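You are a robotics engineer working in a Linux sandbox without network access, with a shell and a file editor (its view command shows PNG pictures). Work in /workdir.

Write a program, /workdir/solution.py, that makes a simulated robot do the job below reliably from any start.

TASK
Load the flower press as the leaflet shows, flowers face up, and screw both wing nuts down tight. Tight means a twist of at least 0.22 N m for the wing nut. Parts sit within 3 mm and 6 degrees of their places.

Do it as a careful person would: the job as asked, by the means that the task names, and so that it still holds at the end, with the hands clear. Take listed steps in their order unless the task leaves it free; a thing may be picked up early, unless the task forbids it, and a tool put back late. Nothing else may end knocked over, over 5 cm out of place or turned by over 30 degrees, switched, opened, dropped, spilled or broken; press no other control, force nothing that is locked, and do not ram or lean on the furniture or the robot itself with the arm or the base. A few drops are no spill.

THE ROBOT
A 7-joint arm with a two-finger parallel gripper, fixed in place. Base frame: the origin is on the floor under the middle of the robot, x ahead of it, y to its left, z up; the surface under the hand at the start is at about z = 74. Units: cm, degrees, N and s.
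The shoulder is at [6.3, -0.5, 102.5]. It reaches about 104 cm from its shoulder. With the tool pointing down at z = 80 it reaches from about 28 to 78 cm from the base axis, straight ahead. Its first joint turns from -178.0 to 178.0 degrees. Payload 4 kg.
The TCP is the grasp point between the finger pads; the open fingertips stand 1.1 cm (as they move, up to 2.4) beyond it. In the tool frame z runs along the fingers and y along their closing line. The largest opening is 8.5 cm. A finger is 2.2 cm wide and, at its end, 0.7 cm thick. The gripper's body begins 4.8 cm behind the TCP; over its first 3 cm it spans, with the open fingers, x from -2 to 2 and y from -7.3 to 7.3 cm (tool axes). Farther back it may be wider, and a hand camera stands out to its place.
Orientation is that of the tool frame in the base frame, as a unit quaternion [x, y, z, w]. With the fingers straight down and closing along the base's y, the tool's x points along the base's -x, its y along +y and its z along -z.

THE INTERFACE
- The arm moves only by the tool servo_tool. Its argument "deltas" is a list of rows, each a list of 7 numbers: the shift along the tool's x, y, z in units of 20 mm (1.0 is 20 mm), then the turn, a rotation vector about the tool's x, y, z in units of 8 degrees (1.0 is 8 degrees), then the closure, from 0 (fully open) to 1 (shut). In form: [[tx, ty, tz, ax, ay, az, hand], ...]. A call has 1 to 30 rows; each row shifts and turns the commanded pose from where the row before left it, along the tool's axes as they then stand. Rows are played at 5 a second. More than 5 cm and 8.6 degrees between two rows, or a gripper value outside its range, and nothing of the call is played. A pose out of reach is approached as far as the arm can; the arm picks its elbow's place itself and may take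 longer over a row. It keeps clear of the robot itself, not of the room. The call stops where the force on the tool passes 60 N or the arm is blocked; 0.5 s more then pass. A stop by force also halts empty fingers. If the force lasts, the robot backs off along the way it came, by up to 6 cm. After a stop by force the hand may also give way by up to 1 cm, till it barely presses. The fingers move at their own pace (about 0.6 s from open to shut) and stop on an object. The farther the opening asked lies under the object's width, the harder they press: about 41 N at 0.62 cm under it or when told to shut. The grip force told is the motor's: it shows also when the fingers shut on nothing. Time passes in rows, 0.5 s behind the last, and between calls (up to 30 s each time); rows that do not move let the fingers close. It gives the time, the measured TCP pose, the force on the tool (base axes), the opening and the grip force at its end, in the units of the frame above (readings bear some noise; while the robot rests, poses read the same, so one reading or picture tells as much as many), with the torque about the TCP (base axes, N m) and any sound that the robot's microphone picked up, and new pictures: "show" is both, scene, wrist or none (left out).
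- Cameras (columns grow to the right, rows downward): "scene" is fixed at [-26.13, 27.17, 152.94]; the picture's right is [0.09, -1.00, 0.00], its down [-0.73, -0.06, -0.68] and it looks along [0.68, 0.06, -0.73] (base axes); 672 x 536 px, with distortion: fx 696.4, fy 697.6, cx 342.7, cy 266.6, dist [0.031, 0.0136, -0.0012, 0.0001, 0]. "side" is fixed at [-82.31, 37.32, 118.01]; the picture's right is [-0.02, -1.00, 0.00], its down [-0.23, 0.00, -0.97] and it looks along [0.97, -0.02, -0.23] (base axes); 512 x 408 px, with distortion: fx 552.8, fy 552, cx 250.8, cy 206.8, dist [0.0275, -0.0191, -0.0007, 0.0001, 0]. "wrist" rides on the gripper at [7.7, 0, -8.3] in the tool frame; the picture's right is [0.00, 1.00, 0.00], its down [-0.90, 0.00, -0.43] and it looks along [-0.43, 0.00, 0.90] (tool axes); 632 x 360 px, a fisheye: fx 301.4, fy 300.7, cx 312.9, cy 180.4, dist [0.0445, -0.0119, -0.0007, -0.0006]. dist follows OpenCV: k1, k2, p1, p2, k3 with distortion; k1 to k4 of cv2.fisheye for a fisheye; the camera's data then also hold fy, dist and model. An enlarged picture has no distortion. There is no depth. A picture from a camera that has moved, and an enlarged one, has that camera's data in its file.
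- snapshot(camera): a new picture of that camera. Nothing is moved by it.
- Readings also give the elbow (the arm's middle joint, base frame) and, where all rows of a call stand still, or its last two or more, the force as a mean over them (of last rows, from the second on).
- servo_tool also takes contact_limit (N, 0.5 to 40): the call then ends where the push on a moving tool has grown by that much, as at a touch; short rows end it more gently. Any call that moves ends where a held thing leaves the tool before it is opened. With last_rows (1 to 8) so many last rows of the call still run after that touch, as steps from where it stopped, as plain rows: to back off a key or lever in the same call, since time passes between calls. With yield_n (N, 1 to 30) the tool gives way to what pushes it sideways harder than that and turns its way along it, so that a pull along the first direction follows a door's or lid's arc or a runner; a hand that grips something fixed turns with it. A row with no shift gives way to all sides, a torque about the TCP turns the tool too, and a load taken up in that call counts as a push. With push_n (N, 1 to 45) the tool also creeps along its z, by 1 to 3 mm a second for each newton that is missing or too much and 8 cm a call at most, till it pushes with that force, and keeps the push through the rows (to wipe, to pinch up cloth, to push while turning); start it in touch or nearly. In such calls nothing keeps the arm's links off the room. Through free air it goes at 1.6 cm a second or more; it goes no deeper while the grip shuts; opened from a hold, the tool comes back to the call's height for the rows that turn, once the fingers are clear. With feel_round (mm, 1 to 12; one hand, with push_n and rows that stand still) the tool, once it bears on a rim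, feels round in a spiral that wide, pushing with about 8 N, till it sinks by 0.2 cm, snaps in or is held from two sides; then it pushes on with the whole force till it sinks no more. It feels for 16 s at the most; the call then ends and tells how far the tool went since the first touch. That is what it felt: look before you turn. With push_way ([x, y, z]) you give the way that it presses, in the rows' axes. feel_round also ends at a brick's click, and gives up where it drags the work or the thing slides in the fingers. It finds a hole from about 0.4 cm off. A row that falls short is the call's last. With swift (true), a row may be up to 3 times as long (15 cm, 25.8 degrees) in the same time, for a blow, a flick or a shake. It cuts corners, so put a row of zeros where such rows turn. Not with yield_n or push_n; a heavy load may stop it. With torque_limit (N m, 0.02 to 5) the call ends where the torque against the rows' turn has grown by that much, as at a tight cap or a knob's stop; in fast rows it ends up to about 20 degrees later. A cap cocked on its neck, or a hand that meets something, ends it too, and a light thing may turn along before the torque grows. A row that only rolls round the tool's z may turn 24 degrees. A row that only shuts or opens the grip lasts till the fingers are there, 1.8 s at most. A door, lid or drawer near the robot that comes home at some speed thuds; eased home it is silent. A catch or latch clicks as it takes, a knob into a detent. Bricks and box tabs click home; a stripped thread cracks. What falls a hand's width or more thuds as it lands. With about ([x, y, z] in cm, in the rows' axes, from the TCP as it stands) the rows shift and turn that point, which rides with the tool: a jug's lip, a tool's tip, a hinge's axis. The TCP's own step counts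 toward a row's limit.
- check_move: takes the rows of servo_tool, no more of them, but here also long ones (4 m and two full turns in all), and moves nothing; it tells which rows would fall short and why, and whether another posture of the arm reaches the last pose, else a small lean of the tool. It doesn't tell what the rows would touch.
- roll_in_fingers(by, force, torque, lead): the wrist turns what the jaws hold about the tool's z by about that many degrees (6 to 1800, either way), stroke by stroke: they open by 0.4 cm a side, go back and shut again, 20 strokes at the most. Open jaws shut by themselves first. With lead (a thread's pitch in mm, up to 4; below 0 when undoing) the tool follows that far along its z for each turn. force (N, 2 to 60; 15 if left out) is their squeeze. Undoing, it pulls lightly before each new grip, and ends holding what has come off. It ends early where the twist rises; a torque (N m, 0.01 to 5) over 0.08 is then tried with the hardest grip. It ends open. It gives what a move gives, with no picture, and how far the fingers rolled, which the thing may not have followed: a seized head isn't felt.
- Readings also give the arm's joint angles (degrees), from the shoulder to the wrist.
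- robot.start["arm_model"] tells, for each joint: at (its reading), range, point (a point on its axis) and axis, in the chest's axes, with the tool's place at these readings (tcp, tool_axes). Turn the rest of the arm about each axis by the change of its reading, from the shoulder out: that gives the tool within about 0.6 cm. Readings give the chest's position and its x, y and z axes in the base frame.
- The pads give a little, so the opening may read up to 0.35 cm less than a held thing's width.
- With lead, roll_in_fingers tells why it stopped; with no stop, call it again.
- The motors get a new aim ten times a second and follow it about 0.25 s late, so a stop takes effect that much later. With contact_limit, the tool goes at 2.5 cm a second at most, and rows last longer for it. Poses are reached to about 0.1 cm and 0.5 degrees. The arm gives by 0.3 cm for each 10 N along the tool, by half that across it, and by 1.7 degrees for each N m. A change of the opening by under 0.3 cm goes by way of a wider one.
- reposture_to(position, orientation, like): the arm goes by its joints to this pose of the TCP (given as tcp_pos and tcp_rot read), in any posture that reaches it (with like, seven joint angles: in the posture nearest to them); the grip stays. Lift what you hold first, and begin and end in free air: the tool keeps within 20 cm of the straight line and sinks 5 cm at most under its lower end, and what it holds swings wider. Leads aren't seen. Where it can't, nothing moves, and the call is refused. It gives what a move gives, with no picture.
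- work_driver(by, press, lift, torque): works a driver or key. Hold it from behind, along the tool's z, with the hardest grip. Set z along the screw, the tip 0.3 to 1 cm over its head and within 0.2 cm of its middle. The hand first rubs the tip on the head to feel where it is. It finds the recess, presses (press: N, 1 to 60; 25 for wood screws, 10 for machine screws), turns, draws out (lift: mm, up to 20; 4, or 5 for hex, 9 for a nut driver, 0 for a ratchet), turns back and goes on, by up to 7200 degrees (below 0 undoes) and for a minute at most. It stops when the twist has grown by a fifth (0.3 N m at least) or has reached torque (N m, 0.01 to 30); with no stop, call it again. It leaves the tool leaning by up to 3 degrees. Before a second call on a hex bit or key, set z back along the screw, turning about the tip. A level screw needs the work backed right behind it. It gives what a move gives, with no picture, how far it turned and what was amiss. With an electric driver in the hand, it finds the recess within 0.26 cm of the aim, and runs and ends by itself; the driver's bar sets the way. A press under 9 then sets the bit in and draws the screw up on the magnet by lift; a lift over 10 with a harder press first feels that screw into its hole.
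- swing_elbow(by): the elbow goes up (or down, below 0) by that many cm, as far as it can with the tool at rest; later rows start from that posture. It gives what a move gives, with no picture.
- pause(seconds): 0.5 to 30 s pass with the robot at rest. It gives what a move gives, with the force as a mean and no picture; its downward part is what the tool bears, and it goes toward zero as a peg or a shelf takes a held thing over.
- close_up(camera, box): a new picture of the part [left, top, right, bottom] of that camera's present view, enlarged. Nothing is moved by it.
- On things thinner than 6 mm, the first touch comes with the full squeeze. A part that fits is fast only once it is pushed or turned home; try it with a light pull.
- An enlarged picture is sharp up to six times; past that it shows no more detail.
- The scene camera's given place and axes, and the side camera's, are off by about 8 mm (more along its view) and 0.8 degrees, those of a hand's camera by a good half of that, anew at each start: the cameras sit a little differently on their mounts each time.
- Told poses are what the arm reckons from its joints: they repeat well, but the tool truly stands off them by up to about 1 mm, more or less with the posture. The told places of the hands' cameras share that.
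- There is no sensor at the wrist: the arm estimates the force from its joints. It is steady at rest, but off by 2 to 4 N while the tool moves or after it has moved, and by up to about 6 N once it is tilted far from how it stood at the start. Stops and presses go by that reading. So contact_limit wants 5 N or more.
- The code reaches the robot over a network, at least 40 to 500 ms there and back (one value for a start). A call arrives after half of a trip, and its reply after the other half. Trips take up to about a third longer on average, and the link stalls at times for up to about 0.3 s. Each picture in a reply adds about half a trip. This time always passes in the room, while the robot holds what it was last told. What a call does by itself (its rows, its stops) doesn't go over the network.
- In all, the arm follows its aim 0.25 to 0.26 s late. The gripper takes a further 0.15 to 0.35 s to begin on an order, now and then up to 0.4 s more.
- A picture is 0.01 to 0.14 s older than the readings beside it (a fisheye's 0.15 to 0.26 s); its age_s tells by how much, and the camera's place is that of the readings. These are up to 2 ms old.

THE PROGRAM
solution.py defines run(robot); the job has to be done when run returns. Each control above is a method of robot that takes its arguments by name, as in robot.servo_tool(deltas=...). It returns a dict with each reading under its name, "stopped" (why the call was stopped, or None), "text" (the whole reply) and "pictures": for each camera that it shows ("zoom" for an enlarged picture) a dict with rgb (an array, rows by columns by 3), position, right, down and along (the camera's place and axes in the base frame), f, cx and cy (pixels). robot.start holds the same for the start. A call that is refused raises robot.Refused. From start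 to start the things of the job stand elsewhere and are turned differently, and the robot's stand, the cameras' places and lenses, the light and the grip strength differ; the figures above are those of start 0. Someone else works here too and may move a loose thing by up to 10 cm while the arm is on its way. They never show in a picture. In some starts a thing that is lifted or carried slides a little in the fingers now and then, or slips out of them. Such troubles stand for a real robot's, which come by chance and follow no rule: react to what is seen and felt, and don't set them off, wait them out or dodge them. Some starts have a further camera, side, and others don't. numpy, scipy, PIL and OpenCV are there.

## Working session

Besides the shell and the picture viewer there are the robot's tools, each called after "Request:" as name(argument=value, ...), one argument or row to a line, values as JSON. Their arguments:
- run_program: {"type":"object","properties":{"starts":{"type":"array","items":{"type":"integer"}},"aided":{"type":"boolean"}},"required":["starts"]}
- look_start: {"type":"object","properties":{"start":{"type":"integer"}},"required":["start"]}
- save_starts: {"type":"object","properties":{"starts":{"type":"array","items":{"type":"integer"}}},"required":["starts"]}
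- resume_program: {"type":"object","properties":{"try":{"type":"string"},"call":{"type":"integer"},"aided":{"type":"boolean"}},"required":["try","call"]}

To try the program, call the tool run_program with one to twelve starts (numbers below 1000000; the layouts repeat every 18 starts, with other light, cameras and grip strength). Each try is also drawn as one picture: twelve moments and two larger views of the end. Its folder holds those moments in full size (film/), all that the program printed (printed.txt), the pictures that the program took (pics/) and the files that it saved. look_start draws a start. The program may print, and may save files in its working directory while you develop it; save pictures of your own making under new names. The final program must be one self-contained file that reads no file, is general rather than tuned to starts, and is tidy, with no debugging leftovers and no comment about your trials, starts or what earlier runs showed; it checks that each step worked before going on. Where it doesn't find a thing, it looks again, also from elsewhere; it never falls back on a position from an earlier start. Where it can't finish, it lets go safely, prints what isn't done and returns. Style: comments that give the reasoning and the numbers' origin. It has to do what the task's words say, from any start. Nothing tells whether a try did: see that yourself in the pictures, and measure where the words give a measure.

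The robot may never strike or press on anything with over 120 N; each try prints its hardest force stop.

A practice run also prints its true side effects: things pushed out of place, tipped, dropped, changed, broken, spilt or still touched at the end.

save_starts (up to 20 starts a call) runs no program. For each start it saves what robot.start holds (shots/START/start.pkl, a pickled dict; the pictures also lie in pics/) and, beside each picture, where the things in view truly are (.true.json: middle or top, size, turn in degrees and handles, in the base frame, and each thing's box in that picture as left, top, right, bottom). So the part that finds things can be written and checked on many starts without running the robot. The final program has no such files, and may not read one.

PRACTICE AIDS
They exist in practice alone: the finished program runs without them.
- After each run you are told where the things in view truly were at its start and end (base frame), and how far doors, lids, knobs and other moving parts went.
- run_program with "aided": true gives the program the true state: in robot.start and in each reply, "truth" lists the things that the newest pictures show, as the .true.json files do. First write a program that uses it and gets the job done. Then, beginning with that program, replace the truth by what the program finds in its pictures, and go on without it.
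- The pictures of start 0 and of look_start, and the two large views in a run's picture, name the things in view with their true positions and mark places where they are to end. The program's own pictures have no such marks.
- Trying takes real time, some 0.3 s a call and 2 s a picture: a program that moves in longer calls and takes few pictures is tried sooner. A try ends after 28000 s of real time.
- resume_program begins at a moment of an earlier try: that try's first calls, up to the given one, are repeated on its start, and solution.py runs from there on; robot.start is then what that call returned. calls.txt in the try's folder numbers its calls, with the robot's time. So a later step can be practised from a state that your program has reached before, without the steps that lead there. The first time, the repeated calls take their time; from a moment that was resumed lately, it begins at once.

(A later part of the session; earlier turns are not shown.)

```bash
cd /workdir; ls; wc -l src/*.py; cat src/a_geometry.py src/b_models.py
```

```text
dev
pics
runs
shots
solution.py
src
start0
tmp
  169 src/a_geometry.py
   77 src/b_models.py
  142 src/c_vision.py
  114 src/d_finding.py
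  127 src/e_arm.py
  629 total
import itertools

import cv2
import numpy as np
from scipy.optimize import least_squares
from scipy.spatial.transform import Rotation

EX, EY, EZ = np.eye(3)


# ---------------------------------------------------------------- poses (4 x 4 matrices, cm and degrees)

def pose(rotation=np.eye(3), place=(0, 0, 0)):
    matrix = np.eye(4)
    matrix[:3, :3], matrix[:3, 3] = rotation, place
    return matrix


def shift(x=0.0, y=0.0, z=0.0):
    return pose(place=(x, y, z))


def turn(axis, degrees):
    return pose(Rotation.from_rotvec(np.radians(degrees) * np.asarray(axis, float)).as_matrix())


def inverse(matrix):
    return np.linalg.inv(matrix)


def apply(matrix, points):
    return np.asarray(points, float) @ matrix[:3, :3].T + matrix[:3, 3]


def unit(vectors):
    return vectors / np.maximum(np.linalg.norm(vectors, axis=-1, keepdims=True), 1e-9)


def wrap(degrees, period=360):
    return (degrees + period / 2) % period - period / 2


def heading(vector):
    return np.degrees(np.arctan2(vector[1], vector[0]))


def angle_between(a, b):
    return np.degrees(np.arccos(np.clip(unit(a) @ unit(b), -1, 1)))


def tilt_of(matrix):
    return angle_between(matrix[:3, 2], EZ)


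def distance(a, b):
    return np.linalg.norm(a[:3, 3] - b[:3, 3])


def level(place, degrees=0.0):
    """An upright frame at the place, its x along the given heading."""
    return shift(*place) @ turn(EZ, degrees)


def pointing_down(place, degrees):
    """The tool with its fingers straight down and its x (the camera's side) along the given heading."""
    return level(place, degrees) @ turn(EX, 180)


def least_turn(a, b):
    """The smallest turn that takes the direction a to the direction b."""
    return turn(unit(np.cross(a, b)), angle_between(a, b))


# ---------------------------------------------------------------- shapes made of convex prisms

def circle(radius, centre=(0, 0), corners=36):
    angles = np.arange(corners) * 2 * np.pi / corners
    return np.column_stack([np.cos(angles), np.sin(angles)]) * radius + centre


def rectangle(x0, x1, y0, y1):
    return np.array([[x0, y0], [x1, y0], [x1, y1], [x0, y1]], float)


def raised(outline, z):
    return np.column_stack([outline, np.full(len(outline), z)])


class Prism:
    """A convex outline (anticlockwise) drawn out from z = low to z = high, then set at a pose."""

    def __init__(self, outline, low, high, at=np.eye(4)):
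        outline = np.asarray(outline, float)
        side = np.roll(outline, -1, axis=0) - outline
        normals = np.vstack([raised(unit(side[:, ::-1] * [1, -1]), 0), -EZ, EZ])
        self.low, self.high = apply(at, raised(outline, low)), apply(at, raised(outline, high))
        self.corners = np.vstack([self.low, self.high])
        self.normals = normals @ at[:3, :3].T
        self.offsets = (self.corners @ self.normals.T).max(axis=0)

    def edges(self):
        """Each edge as its two ends and the normals of the two faces that meet there."""
        count = len(self.low)
        for i in range(count):
            j = (i + 1) % count
            yield self.low[i], self.low[j], self.normals[i], self.normals[-2]
            yield self.high[i], self.high[j], self.normals[i], self.normals[-1]
            yield self.low[j], self.high[j], self.normals[i], self.normals[j]

    def clearance(self, points):
        """How far each point is outside (below 0: inside), by the plane that it is farthest beyond."""
        return (points @ self.normals.T - self.offsets).max(axis=-1)

    def crossing(self, points, eye):
        """Where the lines from the points (0) to the eye (1) enter and leave; they miss if enter > leave."""
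        rate = (eye - points) @ self.normals.T
        at = (self.offsets - points @ self.normals.T) / np.where(np.abs(rate) < 1e-9, 1e-9, rate)
        return np.where(rate < 0, at, -np.inf).max(axis=1), np.where(rate >= 0, at, np.inf).min(axis=1)

    def hides(self, points, eye):
        enter, leave = self.crossing(points, eye)
        return (enter < leave) & (leave > 1e-3) & (enter < 1)


def box(x0, x1, y0, y1, z0, z1, at=np.eye(4)):
    return Prism(rectangle(x0, x1, y0, y1), z0, z1, at)


class Shape:
    """What a part looks like: its solids, the rims on its flat faces, and points along all their edges.

    A rim is (centre x, z, radius, +1 or -1 for the way its face looks). cue, if given, turns a picture into
    a map that is high on the part. use(points) picks the solids' edges that show reliably.
    """

    def __init__(self, solids, rims, spacing, cue=None, use=None):
        self.solids, self.cue = solids, cue
        samples = []
        for index, solid in enumerate(solids):
            for a, b, first, second in solid.edges():
                count = max(1, round(np.linalg.norm(b - a) / spacing))
                for point in a + np.outer((np.arange(count) + 0.5) / count, b - a):
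                    if use is None or use(point):
                        samples.append([*point, *unit(b - a), *first, *second, index])
        for x, z, radius, way in rims:
            for c, s in circle(1, corners=24):
                samples.append([x + radius * c, radius * s, z, -s, c, 0, *way * EZ, *way * EZ, 0])
        samples = np.array(samples)
        self.points, self.tangents, self.first, self.second = np.split(samples[:, :12], 4, axis=1)
        self.owner = samples[:, 12]
        # The facets of a round wall meet at 10 degrees and make no line; a rim has the same face twice.
        meet = (self.first * self.second).sum(axis=1)
        self.sharp = (meet < 0.5) | (meet > 0.9999)
        self.corners = np.vstack([solid.corners for solid in solids])
        self.middle = (self.corners.min(axis=0) + self.corners.max(axis=0)) / 2
        self.radius = np.linalg.norm(self.corners - self.middle, axis=1).max()

    def seen_from(self, eye):
        """The indices of the edge points in sight, and which of them stand against the background."""
        sight = eye - self.points
        first, second = (sight * self.first).sum(axis=1) > 0, (sight * self.second).sum(axis=1) > 0
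        index = np.flatnonzero((first != second) | (first & second & self.sharp))
        outline, shown = (first != second)[index], np.ones(len(index), bool)
        for number, solid in enumerate(self.solids):
            enter, leave = solid.crossing(self.points[index], eye)
            crossed = (enter < leave) & (self.owner[index] != number)
            shown &= ~(crossed & (leave > 0))
            outline &= ~crossed
        return index[shown], outline[shown]


# ---------------------------------------------------------------- the kit, as measured in close-ups
# Each part's frame is in the middle of its underside, with z up through its hole or holes.

STUD_X = 5.9            # the studs, and the holes of all plates, are this far from the middle
STUD_TOP = 5.2          # over the upper face of the press base
BASE_THICK = 1.5
HUB_RADIUS, HUB_HEIGHT, WING_SPAN = 0.663, 0.805, 3.44
RING_RADIUS = 0.955     # buffers and washers alike
WING = [(0.5, 0.12), (1.19, 0.42), (1.71, 1.12), (1.72, 1.59), (1.39, 1.83), (0.96, 1.68), (0.5, 0.7)]
THICKNESS = {"felt pad": 0.4, "yellow card": 0.3, "blue card": 0.3, "pink card": 0.3, "lid": 1.0,
             "buffer": 0.8, "washer": 0.2}


def plate_shape(thickness):
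    rims = [(x, z, 0.375, way) for x in (-STUD_X, STUD_X) for z, way in ((0, -1), (thickness, 1))]
    return Shape([box(-7.5, 7.5, -2.5, 2.5, 0, thickness)], rims, 0.4)


def ring_shape(thickness, use=None):
    return Shape([Prism(circle(RING_RADIUS), 0, thickness)], [(0, 0, 0.33, -1), (0, thickness, 0.33, 1)],
                 0.15, use=use)


SHAPES = {name: plate_shape(THICKNESS[name]) for name in ("felt pad", "yellow card", "blue card", "pink card", "lid")}
SHAPES["buffer"] = ring_shape(THICKNESS["buffer"])
SHAPES["washer"] = ring_shape(THICKNESS["washer"], use=lambda p: p[2] > 0.19)  # its wall mirrors the wood
SHAPES["wing nut"] = Shape(
    [Prism(circle(HUB_RADIUS), 0, HUB_HEIGHT)]
    + [Prism(WING, -0.135, 0.135, turn(EZ, a) @ turn(EX, 90)) for a in (0, 180)],
    [(0, 0, 0.33, -1), (0, HUB_HEIGHT, 0.33, 1)], 0.11)

# One stud, its frame in its flat tip: M6 with a chamfer. The upper 1 cm shows however full the press is.
STUD = Shape([Prism(circle(0.301), -1.0, -0.11)], [(0, 0, 0.2, 1)], 0.06, use=lambda p: p[2] > -0.99)

# The board's frame is on its face under the middle of the press, x along the press, y away from the robot.
BOARD_THICK, RISER_HEIGHT = 1.2, 0.8
RISERS = [(x, y) for x in (-22.5, 22.5) for y in (-17.8, -9.8, -1.8, 6.2)]
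PEDESTALS = [(-2.8, -9.5), (2.8, -9.5)]
BASE = Shape([box(-7.5, 7.5, -2.5, 2.5, 0, BASE_THICK)], [], 0.4, use=lambda p: p[2] > BASE_THICK - 0.01)


# ---------------------------------------------------------------- the hand, in the tool frame

OPEN = 8.5
# The hand camera as the robot tells it; the true mount is found at each start.
TOLD_MOUNT = shift(7.69, 0, -8.3) @ turn(EY, -25.45) @ turn(EZ, 90)


def fingertip(gap):
    """How far the fingertips stand beyond the TCP: they swing on 5.7 cm links (checked by touching the board)."""
    return np.sqrt(5.715 ** 2 - (gap / 2 - 0.6) ** 2) - 3.295


def fingertip_shape(gap):
    """The pads' front end edges as the hand camera sees them: rounding makes them look 0.3 cm short."""
    end = fingertip(gap) - 0.31
    pads = [box(-1.1, 1.1, gap / 2, gap / 2 + 0.65, end - 3.4, end, turn(EZ, a)) for a in (0, 180)]
    return Shape(pads, [], 0.04, use=lambda p: p[0] > 1.09 and p[2] > end - 0.01 and 0.1 < abs(p[1]) - gap / 2 < 0.55)


def hand_solids(gap, at=np.eye(4)):
    """The pads, the fingers behind them, their links, the body, the camera and the wrist."""
    tip, inner = fingertip(gap), gap / 2
    solids = []
    for side in (at, at @ turn(EZ, 180)):
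        across = side @ turn(EZ, 90) @ turn(EX, 90)  # outlines are in the tool's y and z
        solids.append(box(-1.1, 1.1, inner, inner + 0.75, tip - 3.75, tip, side))
        solids.append(Prism([(inner + 0.2, tip - 4.5), (inner + 2.3, tip - 4.5), (inner + 1.4, tip - 1.2),
                             (inner + 0.75, tip - 0.9), (inner + 0.2, tip - 0.9)], -0.8, 0.8, across))
        solids.append(Prism([(0.8, -8), (7.3, -9), (7.3, -7), (inner + 2.6, tip - 3.8), (inner + 0.3, tip - 3.8)],
                            -1.95, 1.95, across))
    solids.append(box(-2, 2, -3, 3, -7.8, -4.8, at))
    solids.append(Prism(circle(3.9, corners=12), -15, -7.3, at))
    solids.append(Prism(circle(5, corners=12), -31, -15, at))
    return solids
```

```bash
cd /workdir; cat src/c_vision.py src/d_finding.py src/e_arm.py
```

```text
# ---------------------------------------------------------------- pictures, and shapes fitted to their edges

def sample(image, pixels):
    """The image's values at pixel places that are given as rows by columns by 2."""
    pixels = pixels.astype(np.float32)
    return cv2.remap(image, pixels[..., 0], pixels[..., 1], cv2.INTER_LINEAR, borderMode=cv2.BORDER_REPLICATE)


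class View:
    """A picture without distortion, the pose of its camera, and the solids that may stand in front of things."""

    def __init__(self, picture, camera, tool=None, screens=()):
        self.rgb = picture["rgb"].astype(np.float32)
        self.f, self.centre = picture["f"], np.array([picture["cx"], picture["cy"]])
        self.camera, self.tool, self.screens = camera, tool, list(screens)
        self.size = np.array(self.rgb.shape[1::-1])
        self.contrasts = {}

    @property
    def eye(self):
        return self.camera[:3, 3]

    def project(self, points):
        local = (points - self.eye) @ self.camera[:3, :3]
        return local[..., :2] / np.maximum(local[..., 2:], 0.1) * self.f + self.centre

    def ray(self, pixel):
        return self.camera[:3, :3] @ np.append((np.asarray(pixel) - self.centre) / self.f, 1)

    def on_level(self, pixel, z):
        ray = self.ray(pixel)
        return self.eye + ray * (z - self.eye[2]) / ray[2]

    def pixels_per_cm(self, point):
        return self.f / max((point - self.eye) @ self.camera[:3, 2], 1)

    def shows(self, points):
        pixels = self.project(points)
        shown = ((pixels > 4) & (pixels < self.size - 5)).all(axis=-1)
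        for screen in self.screens:
            shown &= ~screen.hides(points, self.eye)
        return shown

    def contrast(self, blur):
        """Log brightness and two log colour ratios. Colour counts for more, as shadows hardly change it."""
        if blur not in self.contrasts:
            r, g, b = np.moveaxis(np.log(cv2.GaussianBlur(self.rgb, (0, 0), blur) + 25), 2, 0)
            self.contrasts[blur] = np.dstack([(r + g + b) / 3, 2.5 * (r - g), 2.5 * (g - b)])
        return self.contrasts[blur]

    def edge_points(self, shape, at):
        """The shape's edge points that this view shows, and the normals of those edges in the picture."""
        index, _ = shape.seen_from(apply(inverse(at), self.eye))
        index = index[self.shows(apply(at, shape.points[index]))]
        points = shape.points[index]
        along = self.project(apply(at, points + 0.01 * shape.tangents[index])) - self.project(apply(at, points))
        return points, unit(along[:, ::-1] * [1, -1])


def nudged(shape, steps):
    """Poses for rows of (x, y, z in cm, turns about x, y, z in degrees), about the shape's middle."""
    steps = np.atleast_2d(steps)
    poses = np.tile(np.eye(4), (len(steps), 1, 1))
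    poses[:, :3, :3] = Rotation.from_rotvec(np.radians(steps[:, 3:])).as_matrix()
    poses[:, :3, 3] = shape.middle + steps[:, :3] - poses[:, :3, :3] @ shape.middle
    return poses


def moved(poses, points):
    return np.einsum("kij,nj->kni", poses[:, :3, :3], points) + poses[:, None, :3, 3]


def search(shape, at, view, spans, step):
    """The pose within +-spans (as in nudged) whose edges lie best on the picture's, tried every step cm."""
    points, normals = view.edge_points(shape, at)
    if len(points) < 12:
        return at
    strides = [step] * 3 + [np.degrees(step / shape.radius)] * 3
    axes = [np.arange(-int(span / stride), int(span / stride) + 1) * stride for span, stride in zip(spans, strides)]
    poses = at @ nudged(shape, np.array(list(itertools.product(*axes))))
    blur = round(max(1.0, 0.4 * step * view.pixels_per_cm(at[:3, 3])), 1)
    image, scores = view.contrast(blur), []
    for some in np.array_split(poses, len(poses) // 2000 + 1):
        pixels = view.project(moved(some, points))
        change = sample(image, pixels + 1.2 * blur * normals) - sample(image, pixels - 1.2 * blur * normals)
        scores.append(np.tanh(np.linalg.norm(change, axis=2) / 0.4).mean(axis=1))
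    return poses[np.argmax(np.concatenate(scores))]


def edge_offsets(view, pixels, normals, reach):
    """For each pixel, how far along its normal the likeliest edge within reach lies, and how plain that is."""
    steps = np.arange(-np.ceil(reach) - 3, np.ceil(reach) + 3.1, 0.5)
    lines = pixels[:, None] + steps[:, None] * normals[:, None]
    along = (normals[:, ::-1] * [1, -1])[:, None]

    def slope(image):
        profile = sum(sample(image, lines + aside * along) for aside in (-1.5, 0, 1.5)) / 3
        return np.linalg.norm(profile[:, 4:] - profile[:, :-4], axis=2)

    strength, plain, steps = slope(view.contrast(0.8)), slope(view.rgb), steps[2:-2]
    peaks = (strength >= np.roll(strength, 1, axis=1)) & (strength >= np.roll(strength, -1, axis=1))
    merit = peaks * np.sqrt(strength) * np.exp(-0.7 * (steps / reach) ** 2) * (np.abs(steps) <= reach)
    best = merit.argmax(axis=1)
    # The logarithm pulls an edge toward its dark side, so its exact place is taken from the plain values.
    weights = plain ** 3 * (np.abs(steps - steps[best][:, None]) <= 1.5) + 1e-9
    rows = np.arange(len(best))
    return (weights * steps).sum(axis=1) / weights.sum(axis=1), strength[rows, best] * (merit[rows, best] > 0)


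def fit(shape, at, views, reach, spread):
    """Draws the shape onto the views' edges from up to reach cm off; spread says how free it is (as in nudged).

    Returns the pose and the share of the shape's edges in sight that were met within about a pixel.
    """
    spread = np.asarray(spread, float)
    probes = nudged(shape, np.vstack([np.zeros(6), np.diag(spread) * 1e-3]))
    total, share = np.zeros(6), 0.0
    for stage in (1, 0.7, 0.5, 0.35, 0.25, 0.15, 0, 0):
        slopes, offsets, weights, limits = [], [], [], []
        for view in views:
            points, normals = view.edge_points(shape, at)
            if len(points):
                pixels = view.project(moved(at @ probes, points))
                limit = max(3.0, stage * reach * view.pixels_per_cm(at[:3, 3]))
                offset, strength = edge_offsets(view, pixels[0], normals, limit)
                slopes.append(((pixels[1:] - pixels[0]) * normals).sum(axis=2).T * 1e3)
                offsets.append(offset)
                weights.append(np.clip((strength - 0.03) / 0.12, 0, 1))  # grain alone gives about 0.03
                limits.append(np.full(len(points), limit))
        if sum(map(len, offsets)) < 12:
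            return at, 0.0
        slopes, offsets, weights, limits = map(np.concatenate, (slopes, offsets, weights, limits))
        step = np.zeros(6)
        for _ in range(5):
            weighted = slopes.T * weights / (1 + ((offsets - slopes @ step) / (0.3 * limits)) ** 2) ** 2
            step = np.linalg.solve(weighted @ slopes + 4 * np.eye(6), weighted @ offsets - 4 * total)
        total += step
        at = at @ nudged(shape, step * spread)[0]
        share = np.mean((np.abs(offsets - slopes @ step) < 1.5) & (weights > 0.25))
    return at, share


# ---------------------------------------------------------------- finding things without knowing where they are

def overhead(view, image, frame, half, cell):
    """The image as seen from straight above, on a square in the frame's plane; and where that is in sight."""
    ticks = np.arange(-half, half + cell / 2, cell)
    points = apply(frame, np.dstack([*np.meshgrid(ticks, ticks), np.zeros((len(ticks),) * 2)]))
    shown = view.shows(points[::3, ::3].reshape(-1, 3)).reshape(points[::3, ::3].shape[:2])
    shown = cv2.resize(shown.astype(np.uint8), points.shape[:2], interpolation=cv2.INTER_NEAREST)
    return sample(image, view.project(points)), shown


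def peaks(score, least, apart):
    """The rows and columns of the score's best places, best first, no two within so many cells."""
    score, found = score.copy(), []
    while score.max() > least and len(found) < 16:
        row, column = np.unravel_index(score.argmax(), score.shape)
        found.append((row, column))
        cv2.circle(score, (int(column), int(row)), apart, 0, -1)
    return found


def find_plates(view, frame, half):
    """Frames on the upper faces of 15 x 5 cm plates with two dark holes that lie near the frame's plane."""
    cell = 0.2
    image, shown = overhead(view, view.contrast(0.8), frame, half, cell)
    size, middle = shown.shape, (len(shown) - 1) / 2
    brightness = image[..., 0]
    hole = np.tanh((cv2.blur(brightness, (9, 9)) - cv2.blur(brightness, (3, 3))).clip(0) / 0.25)
    hole = cv2.dilate(hole, np.ones((5, 5))) * shown

    def at(values, x, y):
        return np.roll(values, (-round(y / cell), -round(x / cell)), axis=(0, 1))

    def step(values, x, y):
        aside = np.sign([x, y]) * 0.5
        return np.tanh(np.linalg.norm(at(values, x + aside[0], y + aside[1])
                                      - at(values, x - aside[0], y - aside[1]), axis=2) / 0.4)

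    best, angles = np.zeros(size, np.float32), np.zeros(size)
    for angle in range(0, 180, 5):
        warp = cv2.getRotationMatrix2D((middle, middle), angle, 1)
        turned, holes = cv2.warpAffine(image, warp, size), cv2.warpAffine(hole, warp, size)
        lengthwise, crosswise = cv2.blur(turned, (65, 3)), cv2.blur(turned, (3, 19))
        sides = step(lengthwise, 0, 2.5) + step(lengthwise, 0, -2.5) + step(crosswise, 7.5, 0) + step(crosswise, -7.5, 0)
        score = sides / 4 * np.sqrt(np.minimum(at(holes, STUD_X, 0), at(holes, -STUD_X, 0)))
        score = cv2.warpAffine(score, warp, size, flags=cv2.WARP_INVERSE_MAP | cv2.INTER_LINEAR)
        angles[score > best] = angle
        best = np.maximum(best, score)
    return [frame @ level(((column - middle) * cell, (row - middle) * cell, 0), angles[row, column])
            for row, column in peaks(best, 0.4, 20)]


def board_from_plates(plates, z):
    """The board's frame that puts most of these plates on its risers, and how many that are."""
    places, risers = np.array([plate[:2, 3] for plate in plates]), raised(np.array(RISERS), 0)
    best = (None, 0)
    for plate, riser in itertools.product(plates, risers):
        frame = level((*plate[:2, 3], z), heading(plate[:3, 0]))
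        if frame[:2, 1] @ frame[:2, 3] < 0:
            frame = frame @ turn(EZ, 180)
        frame = frame @ shift(*-riser)
        for tolerance in (4.0, 2.0):  # a plate's own heading is good to 3 degrees, or 3 cm at the other column
            gaps = np.linalg.norm(places[:, None] - apply(frame, risers)[:, :2], axis=2)
            near = gaps.min(axis=1) < tolerance
            seen, known = places[near] @ [1, 1j], risers[gaps.argmin(axis=1)[near], :2] @ [1, 1j]
            if near.sum() > 1:
                rotation = np.vdot(known - known.mean(), seen - seen.mean())
                origin = seen.mean() - np.exp(1j * np.angle(rotation)) * known.mean()
                frame = level((origin.real, origin.imag, z), np.degrees(np.angle(rotation)))
        # Only a column with both its end risers taken tells the rows apart.
        if near.sum() > best[1] and np.ptp(known.imag) > 20:
            best = (frame, near.sum())
    return best


def undistorted(picture):
    """A fixed camera's picture as a View."""
    f, cx, cy = picture["f"], picture["cx"], picture["cy"]
    lens = np.array([[f, 0, cx], [0, picture.get("fy", f), cy], [0, 0, 1]])
    rgb = cv2.undistort(picture["rgb"], lens, np.asarray(picture.get("dist", np.zeros(5)), float), None,
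                        np.array([[f, 0, cx], [0, f, cy], [0, 0, 1]]))
    return View({**picture, "rgb": rgb}, told_camera(picture))


def told_camera(picture):
    axes = np.column_stack([picture["right"], picture["down"], picture["along"]])
    return pose(Rotation.from_matrix(axes).as_matrix(), picture["position"])


def solve_mount(sightings):
    """The hand camera's true mount, but for its place along the tool, from plates seen in several views.

    sightings holds a list of (view, fitted pose) for each plate. With the right mount, every view of a plate
    puts it at the same level place.
    """
    marks = raised(np.array([[x, y] for x in (-STUD_X, STUD_X) for y in (-1.5, 1.5)]), 0.35)

    def mount(values):
        return shift(values[0], values[1], 0) @ TOLD_MOUNT @ pose(Rotation.from_rotvec(values[2:5] / 50).as_matrix())

    def misses(values):
        rows = []
        for seen, (x, y, z, angle) in zip(sightings, values[5:].reshape(-1, 4)):
            points = apply(seen[0][1], marks).mean(axis=0) + [x, y, z]
            points = apply(level(points, heading(seen[0][1][:3, 0]) + angle), marks - marks.mean(axis=0))
            for view, at in seen:
                true_to_told = view.camera @ inverse(view.tool @ mount(values))
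                rows.append(view.project(apply(true_to_told, points)) - view.project(apply(at, marks)))
        return np.concatenate(rows).ravel()

    solved = least_squares(misses, np.zeros(5 + 4 * len(sightings)), loss="soft_l1", f_scale=0.3)
    return mount(solved.x), np.median(np.abs(solved.fun))


# ---------------------------------------------------------------- the arm

class Setback(Exception):
    """A step did not work; it may at another try."""


class Arm:
    """Moves the tool to poses and takes close-ups with the hand camera."""

    def __init__(self, robot):
        self.robot, self.reading = robot, robot.start
        self.lens = robot.start["pictures"]["wrist"]
        self.mount = TOLD_MOUNT
        self.skew = np.zeros(3)  # by how much the hand camera's told places differ from the tool's readings
        self.asked_gap = OPEN
        model = robot.start["arm_model"]
        points = np.array(model["point"] + [model["tcp"]]) + robot.start["chest position"]
        self.shoulder = np.append(points[0, :2], points[1, 2])
        self.upper_arm, self.forearm, self.hand = (np.linalg.norm(points[i + 2] - points[i]) for i in (1, 3, 5))

    @property
    def tool(self):
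        return pose(Rotation.from_quat(self.reading["tcp_rot"]).as_matrix(), self.reading["tcp_pos"] + self.skew)

    @property
    def gap(self):
        return self.reading["finger_gap"]

    def posture(self, place, fingers):
        """With the elbow up: the wrist's distance from the shoulder, its bend, and the tool at a roll of zero."""
        out = place - self.hand * fingers - self.shoulder
        reach, sideways = np.linalg.norm(out), unit(np.cross(EZ, out))
        lift = np.arccos(np.clip((self.upper_arm ** 2 + reach ** 2 - self.forearm ** 2)
                                 / (2 * self.upper_arm * reach), -1, 1))
        forearm = unit(out - self.upper_arm * apply(turn(sideways, -np.degrees(lift)), unit(out)))
        y = -unit(np.cross(forearm, fingers))
        return reach, angle_between(forearm, fingers), pose(np.column_stack([np.cross(y, fingers), y, fingers]), place)

    def roll(self, tool):
        """The last joint's angle at this pose, counted clockwise about the tool's z."""
        return heading((inverse(self.posture(tool[:3, 3], tool[:3, 2])[2]) @ tool)[:3, 0])

    def reaches(self, tool, roll=155):
        """Whether the pose leaves room in the elbow (2 to 145), the wrist's bend (117) and its roll (175)."""
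        reach, bend, _ = self.posture(tool[:3, 3], tool[:3, 2])
        return 26.5 < reach < self.upper_arm + self.forearm - 1.3 and 15 < bend < 110 and abs(self.roll(tool)) < roll

    def path(self, start, end, stride):
        """Poses along a straight line, eased at both ends, that roll the way round that the last joint can."""
        swing = Rotation.from_matrix(least_turn(start[:3, 2], end[:3, 2])[:3, :3]).as_rotvec()
        rolls = self.roll(start), self.roll(end)
        shares, poses = np.linspace(0, 1, 41), []

        def between(share):
            place = start[:3, 3] + share * (end[:3, 3] - start[:3, 3])
            fingers = Rotation.from_rotvec(share * swing).apply(start[:3, 2])
            return self.posture(place, fingers)[2] @ turn(EZ, rolls[0] + share * (rolls[1] - rolls[0]))

        steps = np.array([row_between(between(a), between(b)) for a, b in zip(shares, shares[1:])])
        rows = np.maximum(np.linalg.norm(steps[:, :3], axis=1) * 2 / stride, np.linalg.norm(steps[:, 3:], axis=1))
        rows = np.append(0, np.cumsum(rows + 1e-9))
        count = int(np.ceil(rows[-1])) + (rows[-1] > 2)
        lengths = np.array([0.5] + [1] * (count - 2) + [0.5] if count > 2 else [1] * count)
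        for done in np.cumsum(lengths) / lengths.sum():
            poses.append(between(np.interp(done * rows[-1], rows, shares)))
        return poses

    def play(self, rows, **options):
        """Plays rows of six numbers with the grip as it is asked; says whether they were cut short."""
        closure = float(np.clip(1 - self.asked_gap / OPEN, 0, 1))
        rows = [[*map(float, row), closure] for row in rows]
        for first in range(0, len(rows), 30):
            self.reading = self.robot.servo_tool(deltas=rows[first:first + 30], **options)
            if self.reading["stopped"]:
                return True
        return False

    def follow(self, poses, rest=1, **options):
        poses = [self.tool, *poses]
        return self.play([row_between(a, b) for a, b in zip(poses, poses[1:])] + [np.zeros(6)] * rest, **options)

    def go(self, *targets, stride=4.5):
        """Through free air, by way of these poses."""
        poses = [self.tool]
        for target in targets:
            poses += self.path(poses[-1], target, stride)
        self.follow(poses[1:])
        if distance(self.tool, targets[-1]) > 1 or angle_between(self.tool[:3, 0], targets[-1][:3, 0]) > 3:
            raise Setback(f"the arm stopped short ({self.reading['stopped']})")

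    def creep(self, target, stride=0.4, limit=7):
        """Slowly to the target, or to a touch on the way; says whether it touched."""
        return self.follow(self.path(self.tool, target, stride), rest=0, contact_limit=limit)

    def settle(self, target, within=0.04, tries=6):
        """The joints stick and slip by about 1 mm at the tool, so what is missing is asked for again."""
        for _ in range(tries):
            missing = row_between(self.tool, target)
            if np.linalg.norm(self.tool[:2, 3] - target[:2, 3]) < within and np.abs(missing).max() < 0.05:
                return
            self.play([0.7 * missing])

    def grip(self, gap):
        self.asked_gap = gap
        self.play([np.zeros(6)])

    def look(self, point, radius):
        """A close-up of a ball of this radius round the point."""
        local = apply(inverse(self.tool @ self.mount), point)
        lens = np.array([[self.lens["f"], 0, self.lens["cx"]], [0, self.lens["fy"], self.lens["cy"]], [0, 0, 1]])
        pixel = cv2.fisheye.projectPoints(local[None, None], np.zeros(3), np.zeros(3), lens,
                                          np.asarray(self.lens["dist"], float))[0].ravel()
        size = np.array(self.lens["rgb"].shape[1::-1])
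        half = max(40, self.lens["f"] * np.arctan(radius / np.linalg.norm(local)))
        pixel = np.clip(pixel, 0, size)
        corners = np.clip([pixel - half, pixel + half], 0, size)
        picture = self.robot.close_up(camera="wrist", box=corners.ravel().astype(int).tolist())["pictures"]["zoom"]
        tool = told_camera(picture) @ inverse(TOLD_MOUNT)
        return View(picture, tool @ self.mount, tool, hand_solids(self.gap, tool))


def row_between(a, b):
    """The step from pose a to pose b in servo_tool's units: 2 cm and 8 degrees."""
    step = inverse(a) @ b
    return np.append(step[:3, 3] / 2, np.degrees(Rotation.from_matrix(step[:3, :3]).as_rotvec()) / 8)
```

```bash
cd /workdir; cat dev/exp.sh dev/trace.py dev/load.py dev/vis.py dev/e2.py; ls runs runs/005_start3 runs/005_start3/views; ls shots/0
```

```text
#!/bin/bash
# experiment: all sources + tracing + the given script
cd /workdir; cat src/*.py dev/vis.py dev/trace.py $1 > solution.py
# dev only: log every call and save every view
import pickle as _pk, os as _os
def _trace(robot):
    n=[0]
    class T:
        def __getattr__(s,k):
            f=getattr(robot,k)
            if not callable(f) or k=='Refused': return f
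            def g(**kw):
                r=f(**kw); n[0]+=1
                if 'tcp_pos' in r:
                    d=kw.get('deltas'); o={a:b for a,b in kw.items() if a!='deltas'}
                    print(f"   #{n[0]} t{r['clock']} {k[:5]} n={len(d) if d else ''} {o or ''} p{r['tcp_pos']} F{r['contact_force']} T{r['torque']} gap {r['finger_gap']} {r['grip_force']} j7 {r['joint angles'][6]} {r['stopped'] or ''}", [l for l in r['text'].split('\n') if l.split(':')[0] not in ('clock','tcp_pos','tcp_rot','contact_force','torque','finger_gap','grip_force','joint angles','elbow','chest position','chest axes') and not l.startswith(('joints allow','stopped'))] or '',flush=True)
                return r
            return g
    _os.makedirs('views',exist_ok=True)
    old=Arm.look
    def look(self,p,r):
        v=old(self,p,r); v.n=n[0]
        _pk.dump(dict(rgb=v.rgb.astype(np.uint8),f=v.f,cx=v.centre[0],cy=v.centre[1],camera=v.camera,tool=v.tool,gap=self.gap,point=p),open(f'views/{n[0]:04d}.pkl','wb'))
        print(f'   #{n[0]} look r={r}')
        return v
    Arm.look=look
    return T()
import glob,pickle,time,sys,json
for f in sorted(glob.glob('/workdir/src/*.py'))+['/workdir/dev/vis.py']: exec(compile(open(f).read(),f,'exec'))
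np.set_printoptions(precision=3,suppress=True,linewidth=170)
sys.path.insert(0,'/workdir/tmp')
def draw(view,items,crop=None):
    im=np.ascontiguousarray(view.rgb[:,:,::-1].clip(0,255).astype(np.uint8))
    for shape,at,col in items:
        pts,_=view.edge_points(shape,at)
        for u in view.project(apply(at,pts)): cv2.circle(im,tuple((u*8).round().astype(int).tolist()),8,col,-1,cv2.LINE_AA,3)
    return im
def wire(im,view,solids,col=(0,255,0)):
    for s in solids:
        for a,b,_,_ in s.edges():
            P=np.array([a,b])
            if (((P-view.eye)@view.camera[:3,2])<.5).any(): continue
            p=view.project(P).clip(-5000,5000).round().astype(int); cv2.line(im,tuple(p[0].tolist()),tuple(p[1].tolist()),col,1)
    return im
def sheet(ims,name,cols=4,w=480):
    ims=[cv2.resize(i,(w,int(w*i.shape[0]/i.shape[1])),interpolation=cv2.INTER_AREA) for i in ims]
    h=max(i.shape[0] for i in ims); ims=[np.pad(i,((0,h-i.shape[0]),(0,0),(0,0))) for i in ims]
    ims+=[ims[0]*0]*(-len(ims)%cols)
    cv2.imwrite(name,np.vstack([np.hstack(ims[k:k+cols]) for k in range(0,len(ims),cols)]))
def show(T): return f'{T[:3,3].round(3)} yaw {heading(T[:3,0]):.2f} tilt {tilt_of(T):.2f}'
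def run(robot):
    np.set_printoptions(precision=3,suppress=True,linewidth=170)
    truth=robot.start['truth']; start=robot.start
    robot=_trace(robot); A=Arm(robot)
    b=[t for t in truth if t['name']=='blue flower card'][0]
    B=shift(*b['centre'][:2],75.2)@turn(EZ,-45)@shift(-22.5,17.8); iB=inverse(B)
    D=lambda x,y,z,h: B@pointing_down((x,y,z),h)
    A.go(D(0,-12,22,90)); A.look(apply(B,[0,-8,0]),30)
    cam='side' if 'side' in start['pictures'] else 'scene'; v=undistorted(start['pictures'][cam])
    d=v.eye-A.tool[:3,3]
    for h in (heading(d)+90,heading(d)-90):
        T=pointing_down(A.tool[:3,3],h)
        if A.reaches(T): A.go(T); break
    u=v.project(apply(A.tool,[0,0,-10])); r=15*v.pixels_per_cm(A.tool[:3,3])
    p=robot.close_up(camera=cam,box=[int(max(0,x)) for x in (*(u-r),*(u+r))])['pictures']['zoom']
    v=View(p,told_camera(p)); im=draw(v,[]); cv2.imwrite('hand.png',np.hstack([im,wire(im.copy(),v,hand_solids(8.5,A.tool)+[box(6.2,9.2,-1.5,1.5,-11,-7.5,A.tool)])]))
    for t in truth:
        if t['name'] in('wing nut','rubber buffer') and (t['centre'][2]<75.5 or t['tilt']):
            p=apply(iB,t['centre'])
            for dy in (-3.5,3.5):
                A.go(D(p[0]+dy,p[1]-2,7,90)); A.look(np.array(t['centre']),3)
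    A.go(D(0,-12,15,90))
    for x in (-16,16):
        A.go(D(x,-12,20,90)); A.look(apply(B,[x,-4,0]),30)
runs:
002_start0
003_start0
004_start0
005_start10
005_start11
005_start13
005_start3
005_start7

runs/005_start3:
calls.txt
film
film.png
hand.png
pics
printed.txt
solution.py
views

runs/005_start3/views:
0002.pkl
0006.pkl
0008.pkl
0010.pkl
0012.pkl
0014.pkl
0016.pkl
0019.pkl
0021.pkl
pics
start.pkl
```

View /workdir/runs/005_start3/hand.png

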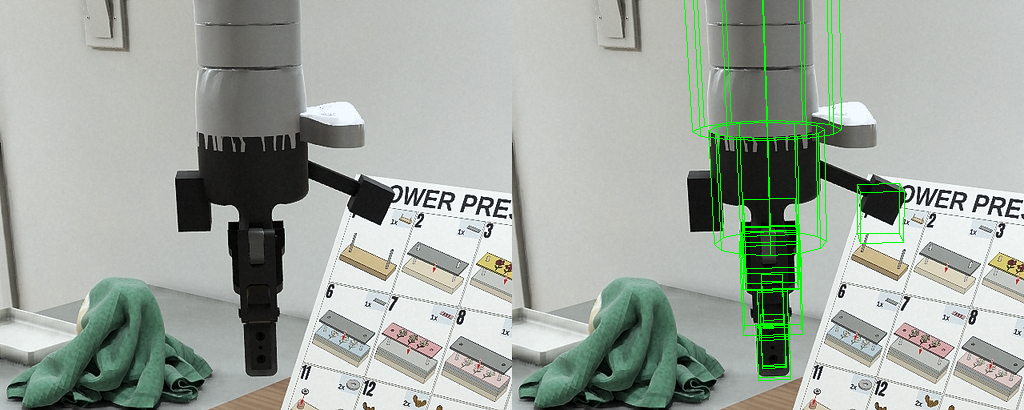

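```bash
cd /workdir; cat dev/mont.py; ls runs/005_start*/pics | head -80; python3 dev/mont.py tmp/m.png 4 400 runs/005_start3/pics/*zoom.png runs/005_start10/pics/*zoom.png; python3 tmp/tr.py 3 10 11 13 7
```

```text
import cv2,sys,numpy as np
# mont.py out cols width files...
out,cols,w=sys.argv[1],int(sys.argv[2]),int(sys.argv[3])
ims=[]
for f in sys.argv[4:]:
    i=cv2.imread(f); s=w/i.shape[1]
    i=cv2.resize(i,(w,int(i.shape[0]*s)),interpolation=cv2.INTER_AREA if s<1 else cv2.INTER_CUBIC)
    cv2.putText(i,f.split('/')[-1][:-4],(3,14),0,0.5,(0,0,0),3); cv2.putText(i,f.split('/')[-1][:-4],(3,14),0,0.5,(0,255,255),1)
    ims.append(i)
rows=[]
for k in range(0,len(ims),cols):
    r=ims[k:k+cols]; h=max(i.shape[0] for i in r)
    r=[np.pad(i,((0,h-i.shape[0]),(0,0),(0,0))) for i in r]
    r=np.hstack(r); rows.append(np.pad(r,((0,0),(0,cols*w-r.shape[1]),(0,0))))
cv2.imwrite(out,np.vstack(rows))
runs/005_start10/pics:
000_scene.json
000_scene.png
000_side.json
000_side.png
000_wrist.json
000_wrist.png
002_zoom.json
002_zoom.png
005_zoom.json
005_zoom.png
007_zoom.json
007_zoom.png
010_zoom.json
010_zoom.png
013_zoom.json
013_zoom.png
016_zoom.json
016_zoom.png

runs/005_start11/pics:
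000_scene.json
000_scene.png
000_side.json
000_side.png
000_wrist.json
000_wrist.png
002_zoom.json
002_zoom.png
005_zoom.json
005_zoom.png
008_zoom.json
008_zoom.png
010_zoom.json
010_zoom.png
014_zoom.json
014_zoom.png
016_zoom.json
016_zoom.png

runs/005_start13/pics:
000_scene.json
000_scene.png
000_side.json
000_side.png
000_wrist.json
000_wrist.png
002_zoom.json
002_zoom.png
005_zoom.json
005_zoom.png
007_zoom.json
007_zoom.png
010_zoom.json
010_zoom.png
014_zoom.json
014_zoom.png
016_zoom.json
016_zoom.png

runs/005_start3/pics:
000_scene.json
000_scene.png
000_side.json
000_side.png
000_wrist.json
000_wrist.png
002_zoom.json
002_zoom.png
005_zoom.json
005_zoom.png
007_zoom.json
007_zoom.png
009_zoom.json
009_zoom.png
012_zoom.json
012_zoom.png
014_zoom.json
014_zoom.png
017_zoom.json
== 3 base [42.8 46.3] -45 robot in base frame [  2.5 -63. ] 16 ['press lid', 'press base']
    rubber buffer [12.3 -8.5] [45.5, 31.6, 75.6] r=51 [1.9, 1.9, 0.8] -22 0 [75.2, 76.0]
    rubber buffer [  6.5 -22.5] [31.5, 25.8, 74.4] r=36 [1.9, 1.9, 0.8] 9 0 [74.0, 74.8]
    wing nut [  0.2 -23. ] [26.7, 29.9, 74.9] r=36 [3.4, 1.3, 1.8] 28 0 [74.0, 75.8]
    wing nut [ -6.5 -22.7] [22.1, 34.8, 75.1] r=38 [3.4, 1.3, 1.8] 70 26 [73.5, 76.7]
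== 10 base [46.3 49.9] -45 robot in base frame [  2.6 -68. ] 16 ['press lid', 'press base', 'press board']
    rubber buffer [  4.5 -13.4] [40.0, 37.2, 75.6] r=50 [1.9, 1.9, 0.8] 103 0 [75.2, 76.0]
    rubber buffer [-6.3 -8.4] [35.9, 48.4, 75.6] r=57 [1.9, 1.9, 0.8] -122 0 [75.2, 76.0]
    wing nut [ 11.8 -21.4] [39.5, 26.4, 76.1] r=43 [3.4, 1.3, 1.8] -64 0 [75.2, 77.1]
    wing nut [ -6.5 -23.3] [25.2, 38.0, 74.5] r=43 [3.4, 1.3, 1.8] -22 117 [73.5, 75.5]
== 11 base [49.9 25.1] -45 robot in base frame [-17.5 -53. ] 14 ['press lid']
    rubber buffer [12.   0.9] [59.0, 17.2, 75.6] r=56 [1.9, 1.9, 0.8] -176 0 [75.2, 76.0]
    rubber buffer [ 10.5 -20.7] [42.7, 3.0, 75.6] r=37 [1.9, 1.9, 0.8] 32 0 [75.2, 76.0]
    wing nut [  0.4 -17.9] [37.5, 12.2, 76.1] r=34 [3.4, 1.3, 1.8] 85 0 [75.2, 77.0]
    wing nut [ -4.8 -22.7] [30.4, 12.4, 75.1] r=27 [3.4, 1.3, 1.8] 90 32 [73.4, 76.8]
== 13 base [53.4 42.8] -45 robot in base frame [ -7.5 -68. ] 14 ['press lid']
    rubber buffer [  6.1 -15.5] [46.7, 27.5, 75.6] r=49 [1.9, 1.9, 0.8] 144 0 [75.2, 76.0]
    rubber buffer [24.7 13.7] [80.5, 35.0, 75.6] r=82 [1.9, 1.9, 0.8] 163 0 [75.2, 76.0]
    wing nut [-1.4  8.5] [58.4, 49.8, 76.1] r=72 [3.4, 1.3, 1.8] 108 0 [75.2, 77.0]
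    wing nut [  5.8 -22.9] [41.3, 22.5, 75.1] r=42 [3.4, 1.3, 1.8] 67 15 [73.7, 76.4]
== 7 base [53.4 35.7] -45 robot in base frame [-12.5 -63. ] 16 ['press lid', 'press base', 'press board']
    rubber buffer [-7.3 -6.5] [43.6, 36.3, 75.6] r=52 [1.9, 1.9, 0.8] 36 0 [75.2, 76.0]
    rubber buffer [  9.3 -18.8] [46.7, 15.8, 75.6] r=44 [1.9, 1.9, 0.8] -36 0 [75.2, 76.0]
    wing nut [10.7 -5.4] [57.1, 24.3, 76.1] r=57 [3.4, 1.3, 1.8] -70 0 [75.2, 77.0]
    wing nut [ 15.5 -23. ] [48.1, 8.5, 74.9] r=43 [3.4, 1.3, 1.8] -166 0 [74.0, 75.8]
```

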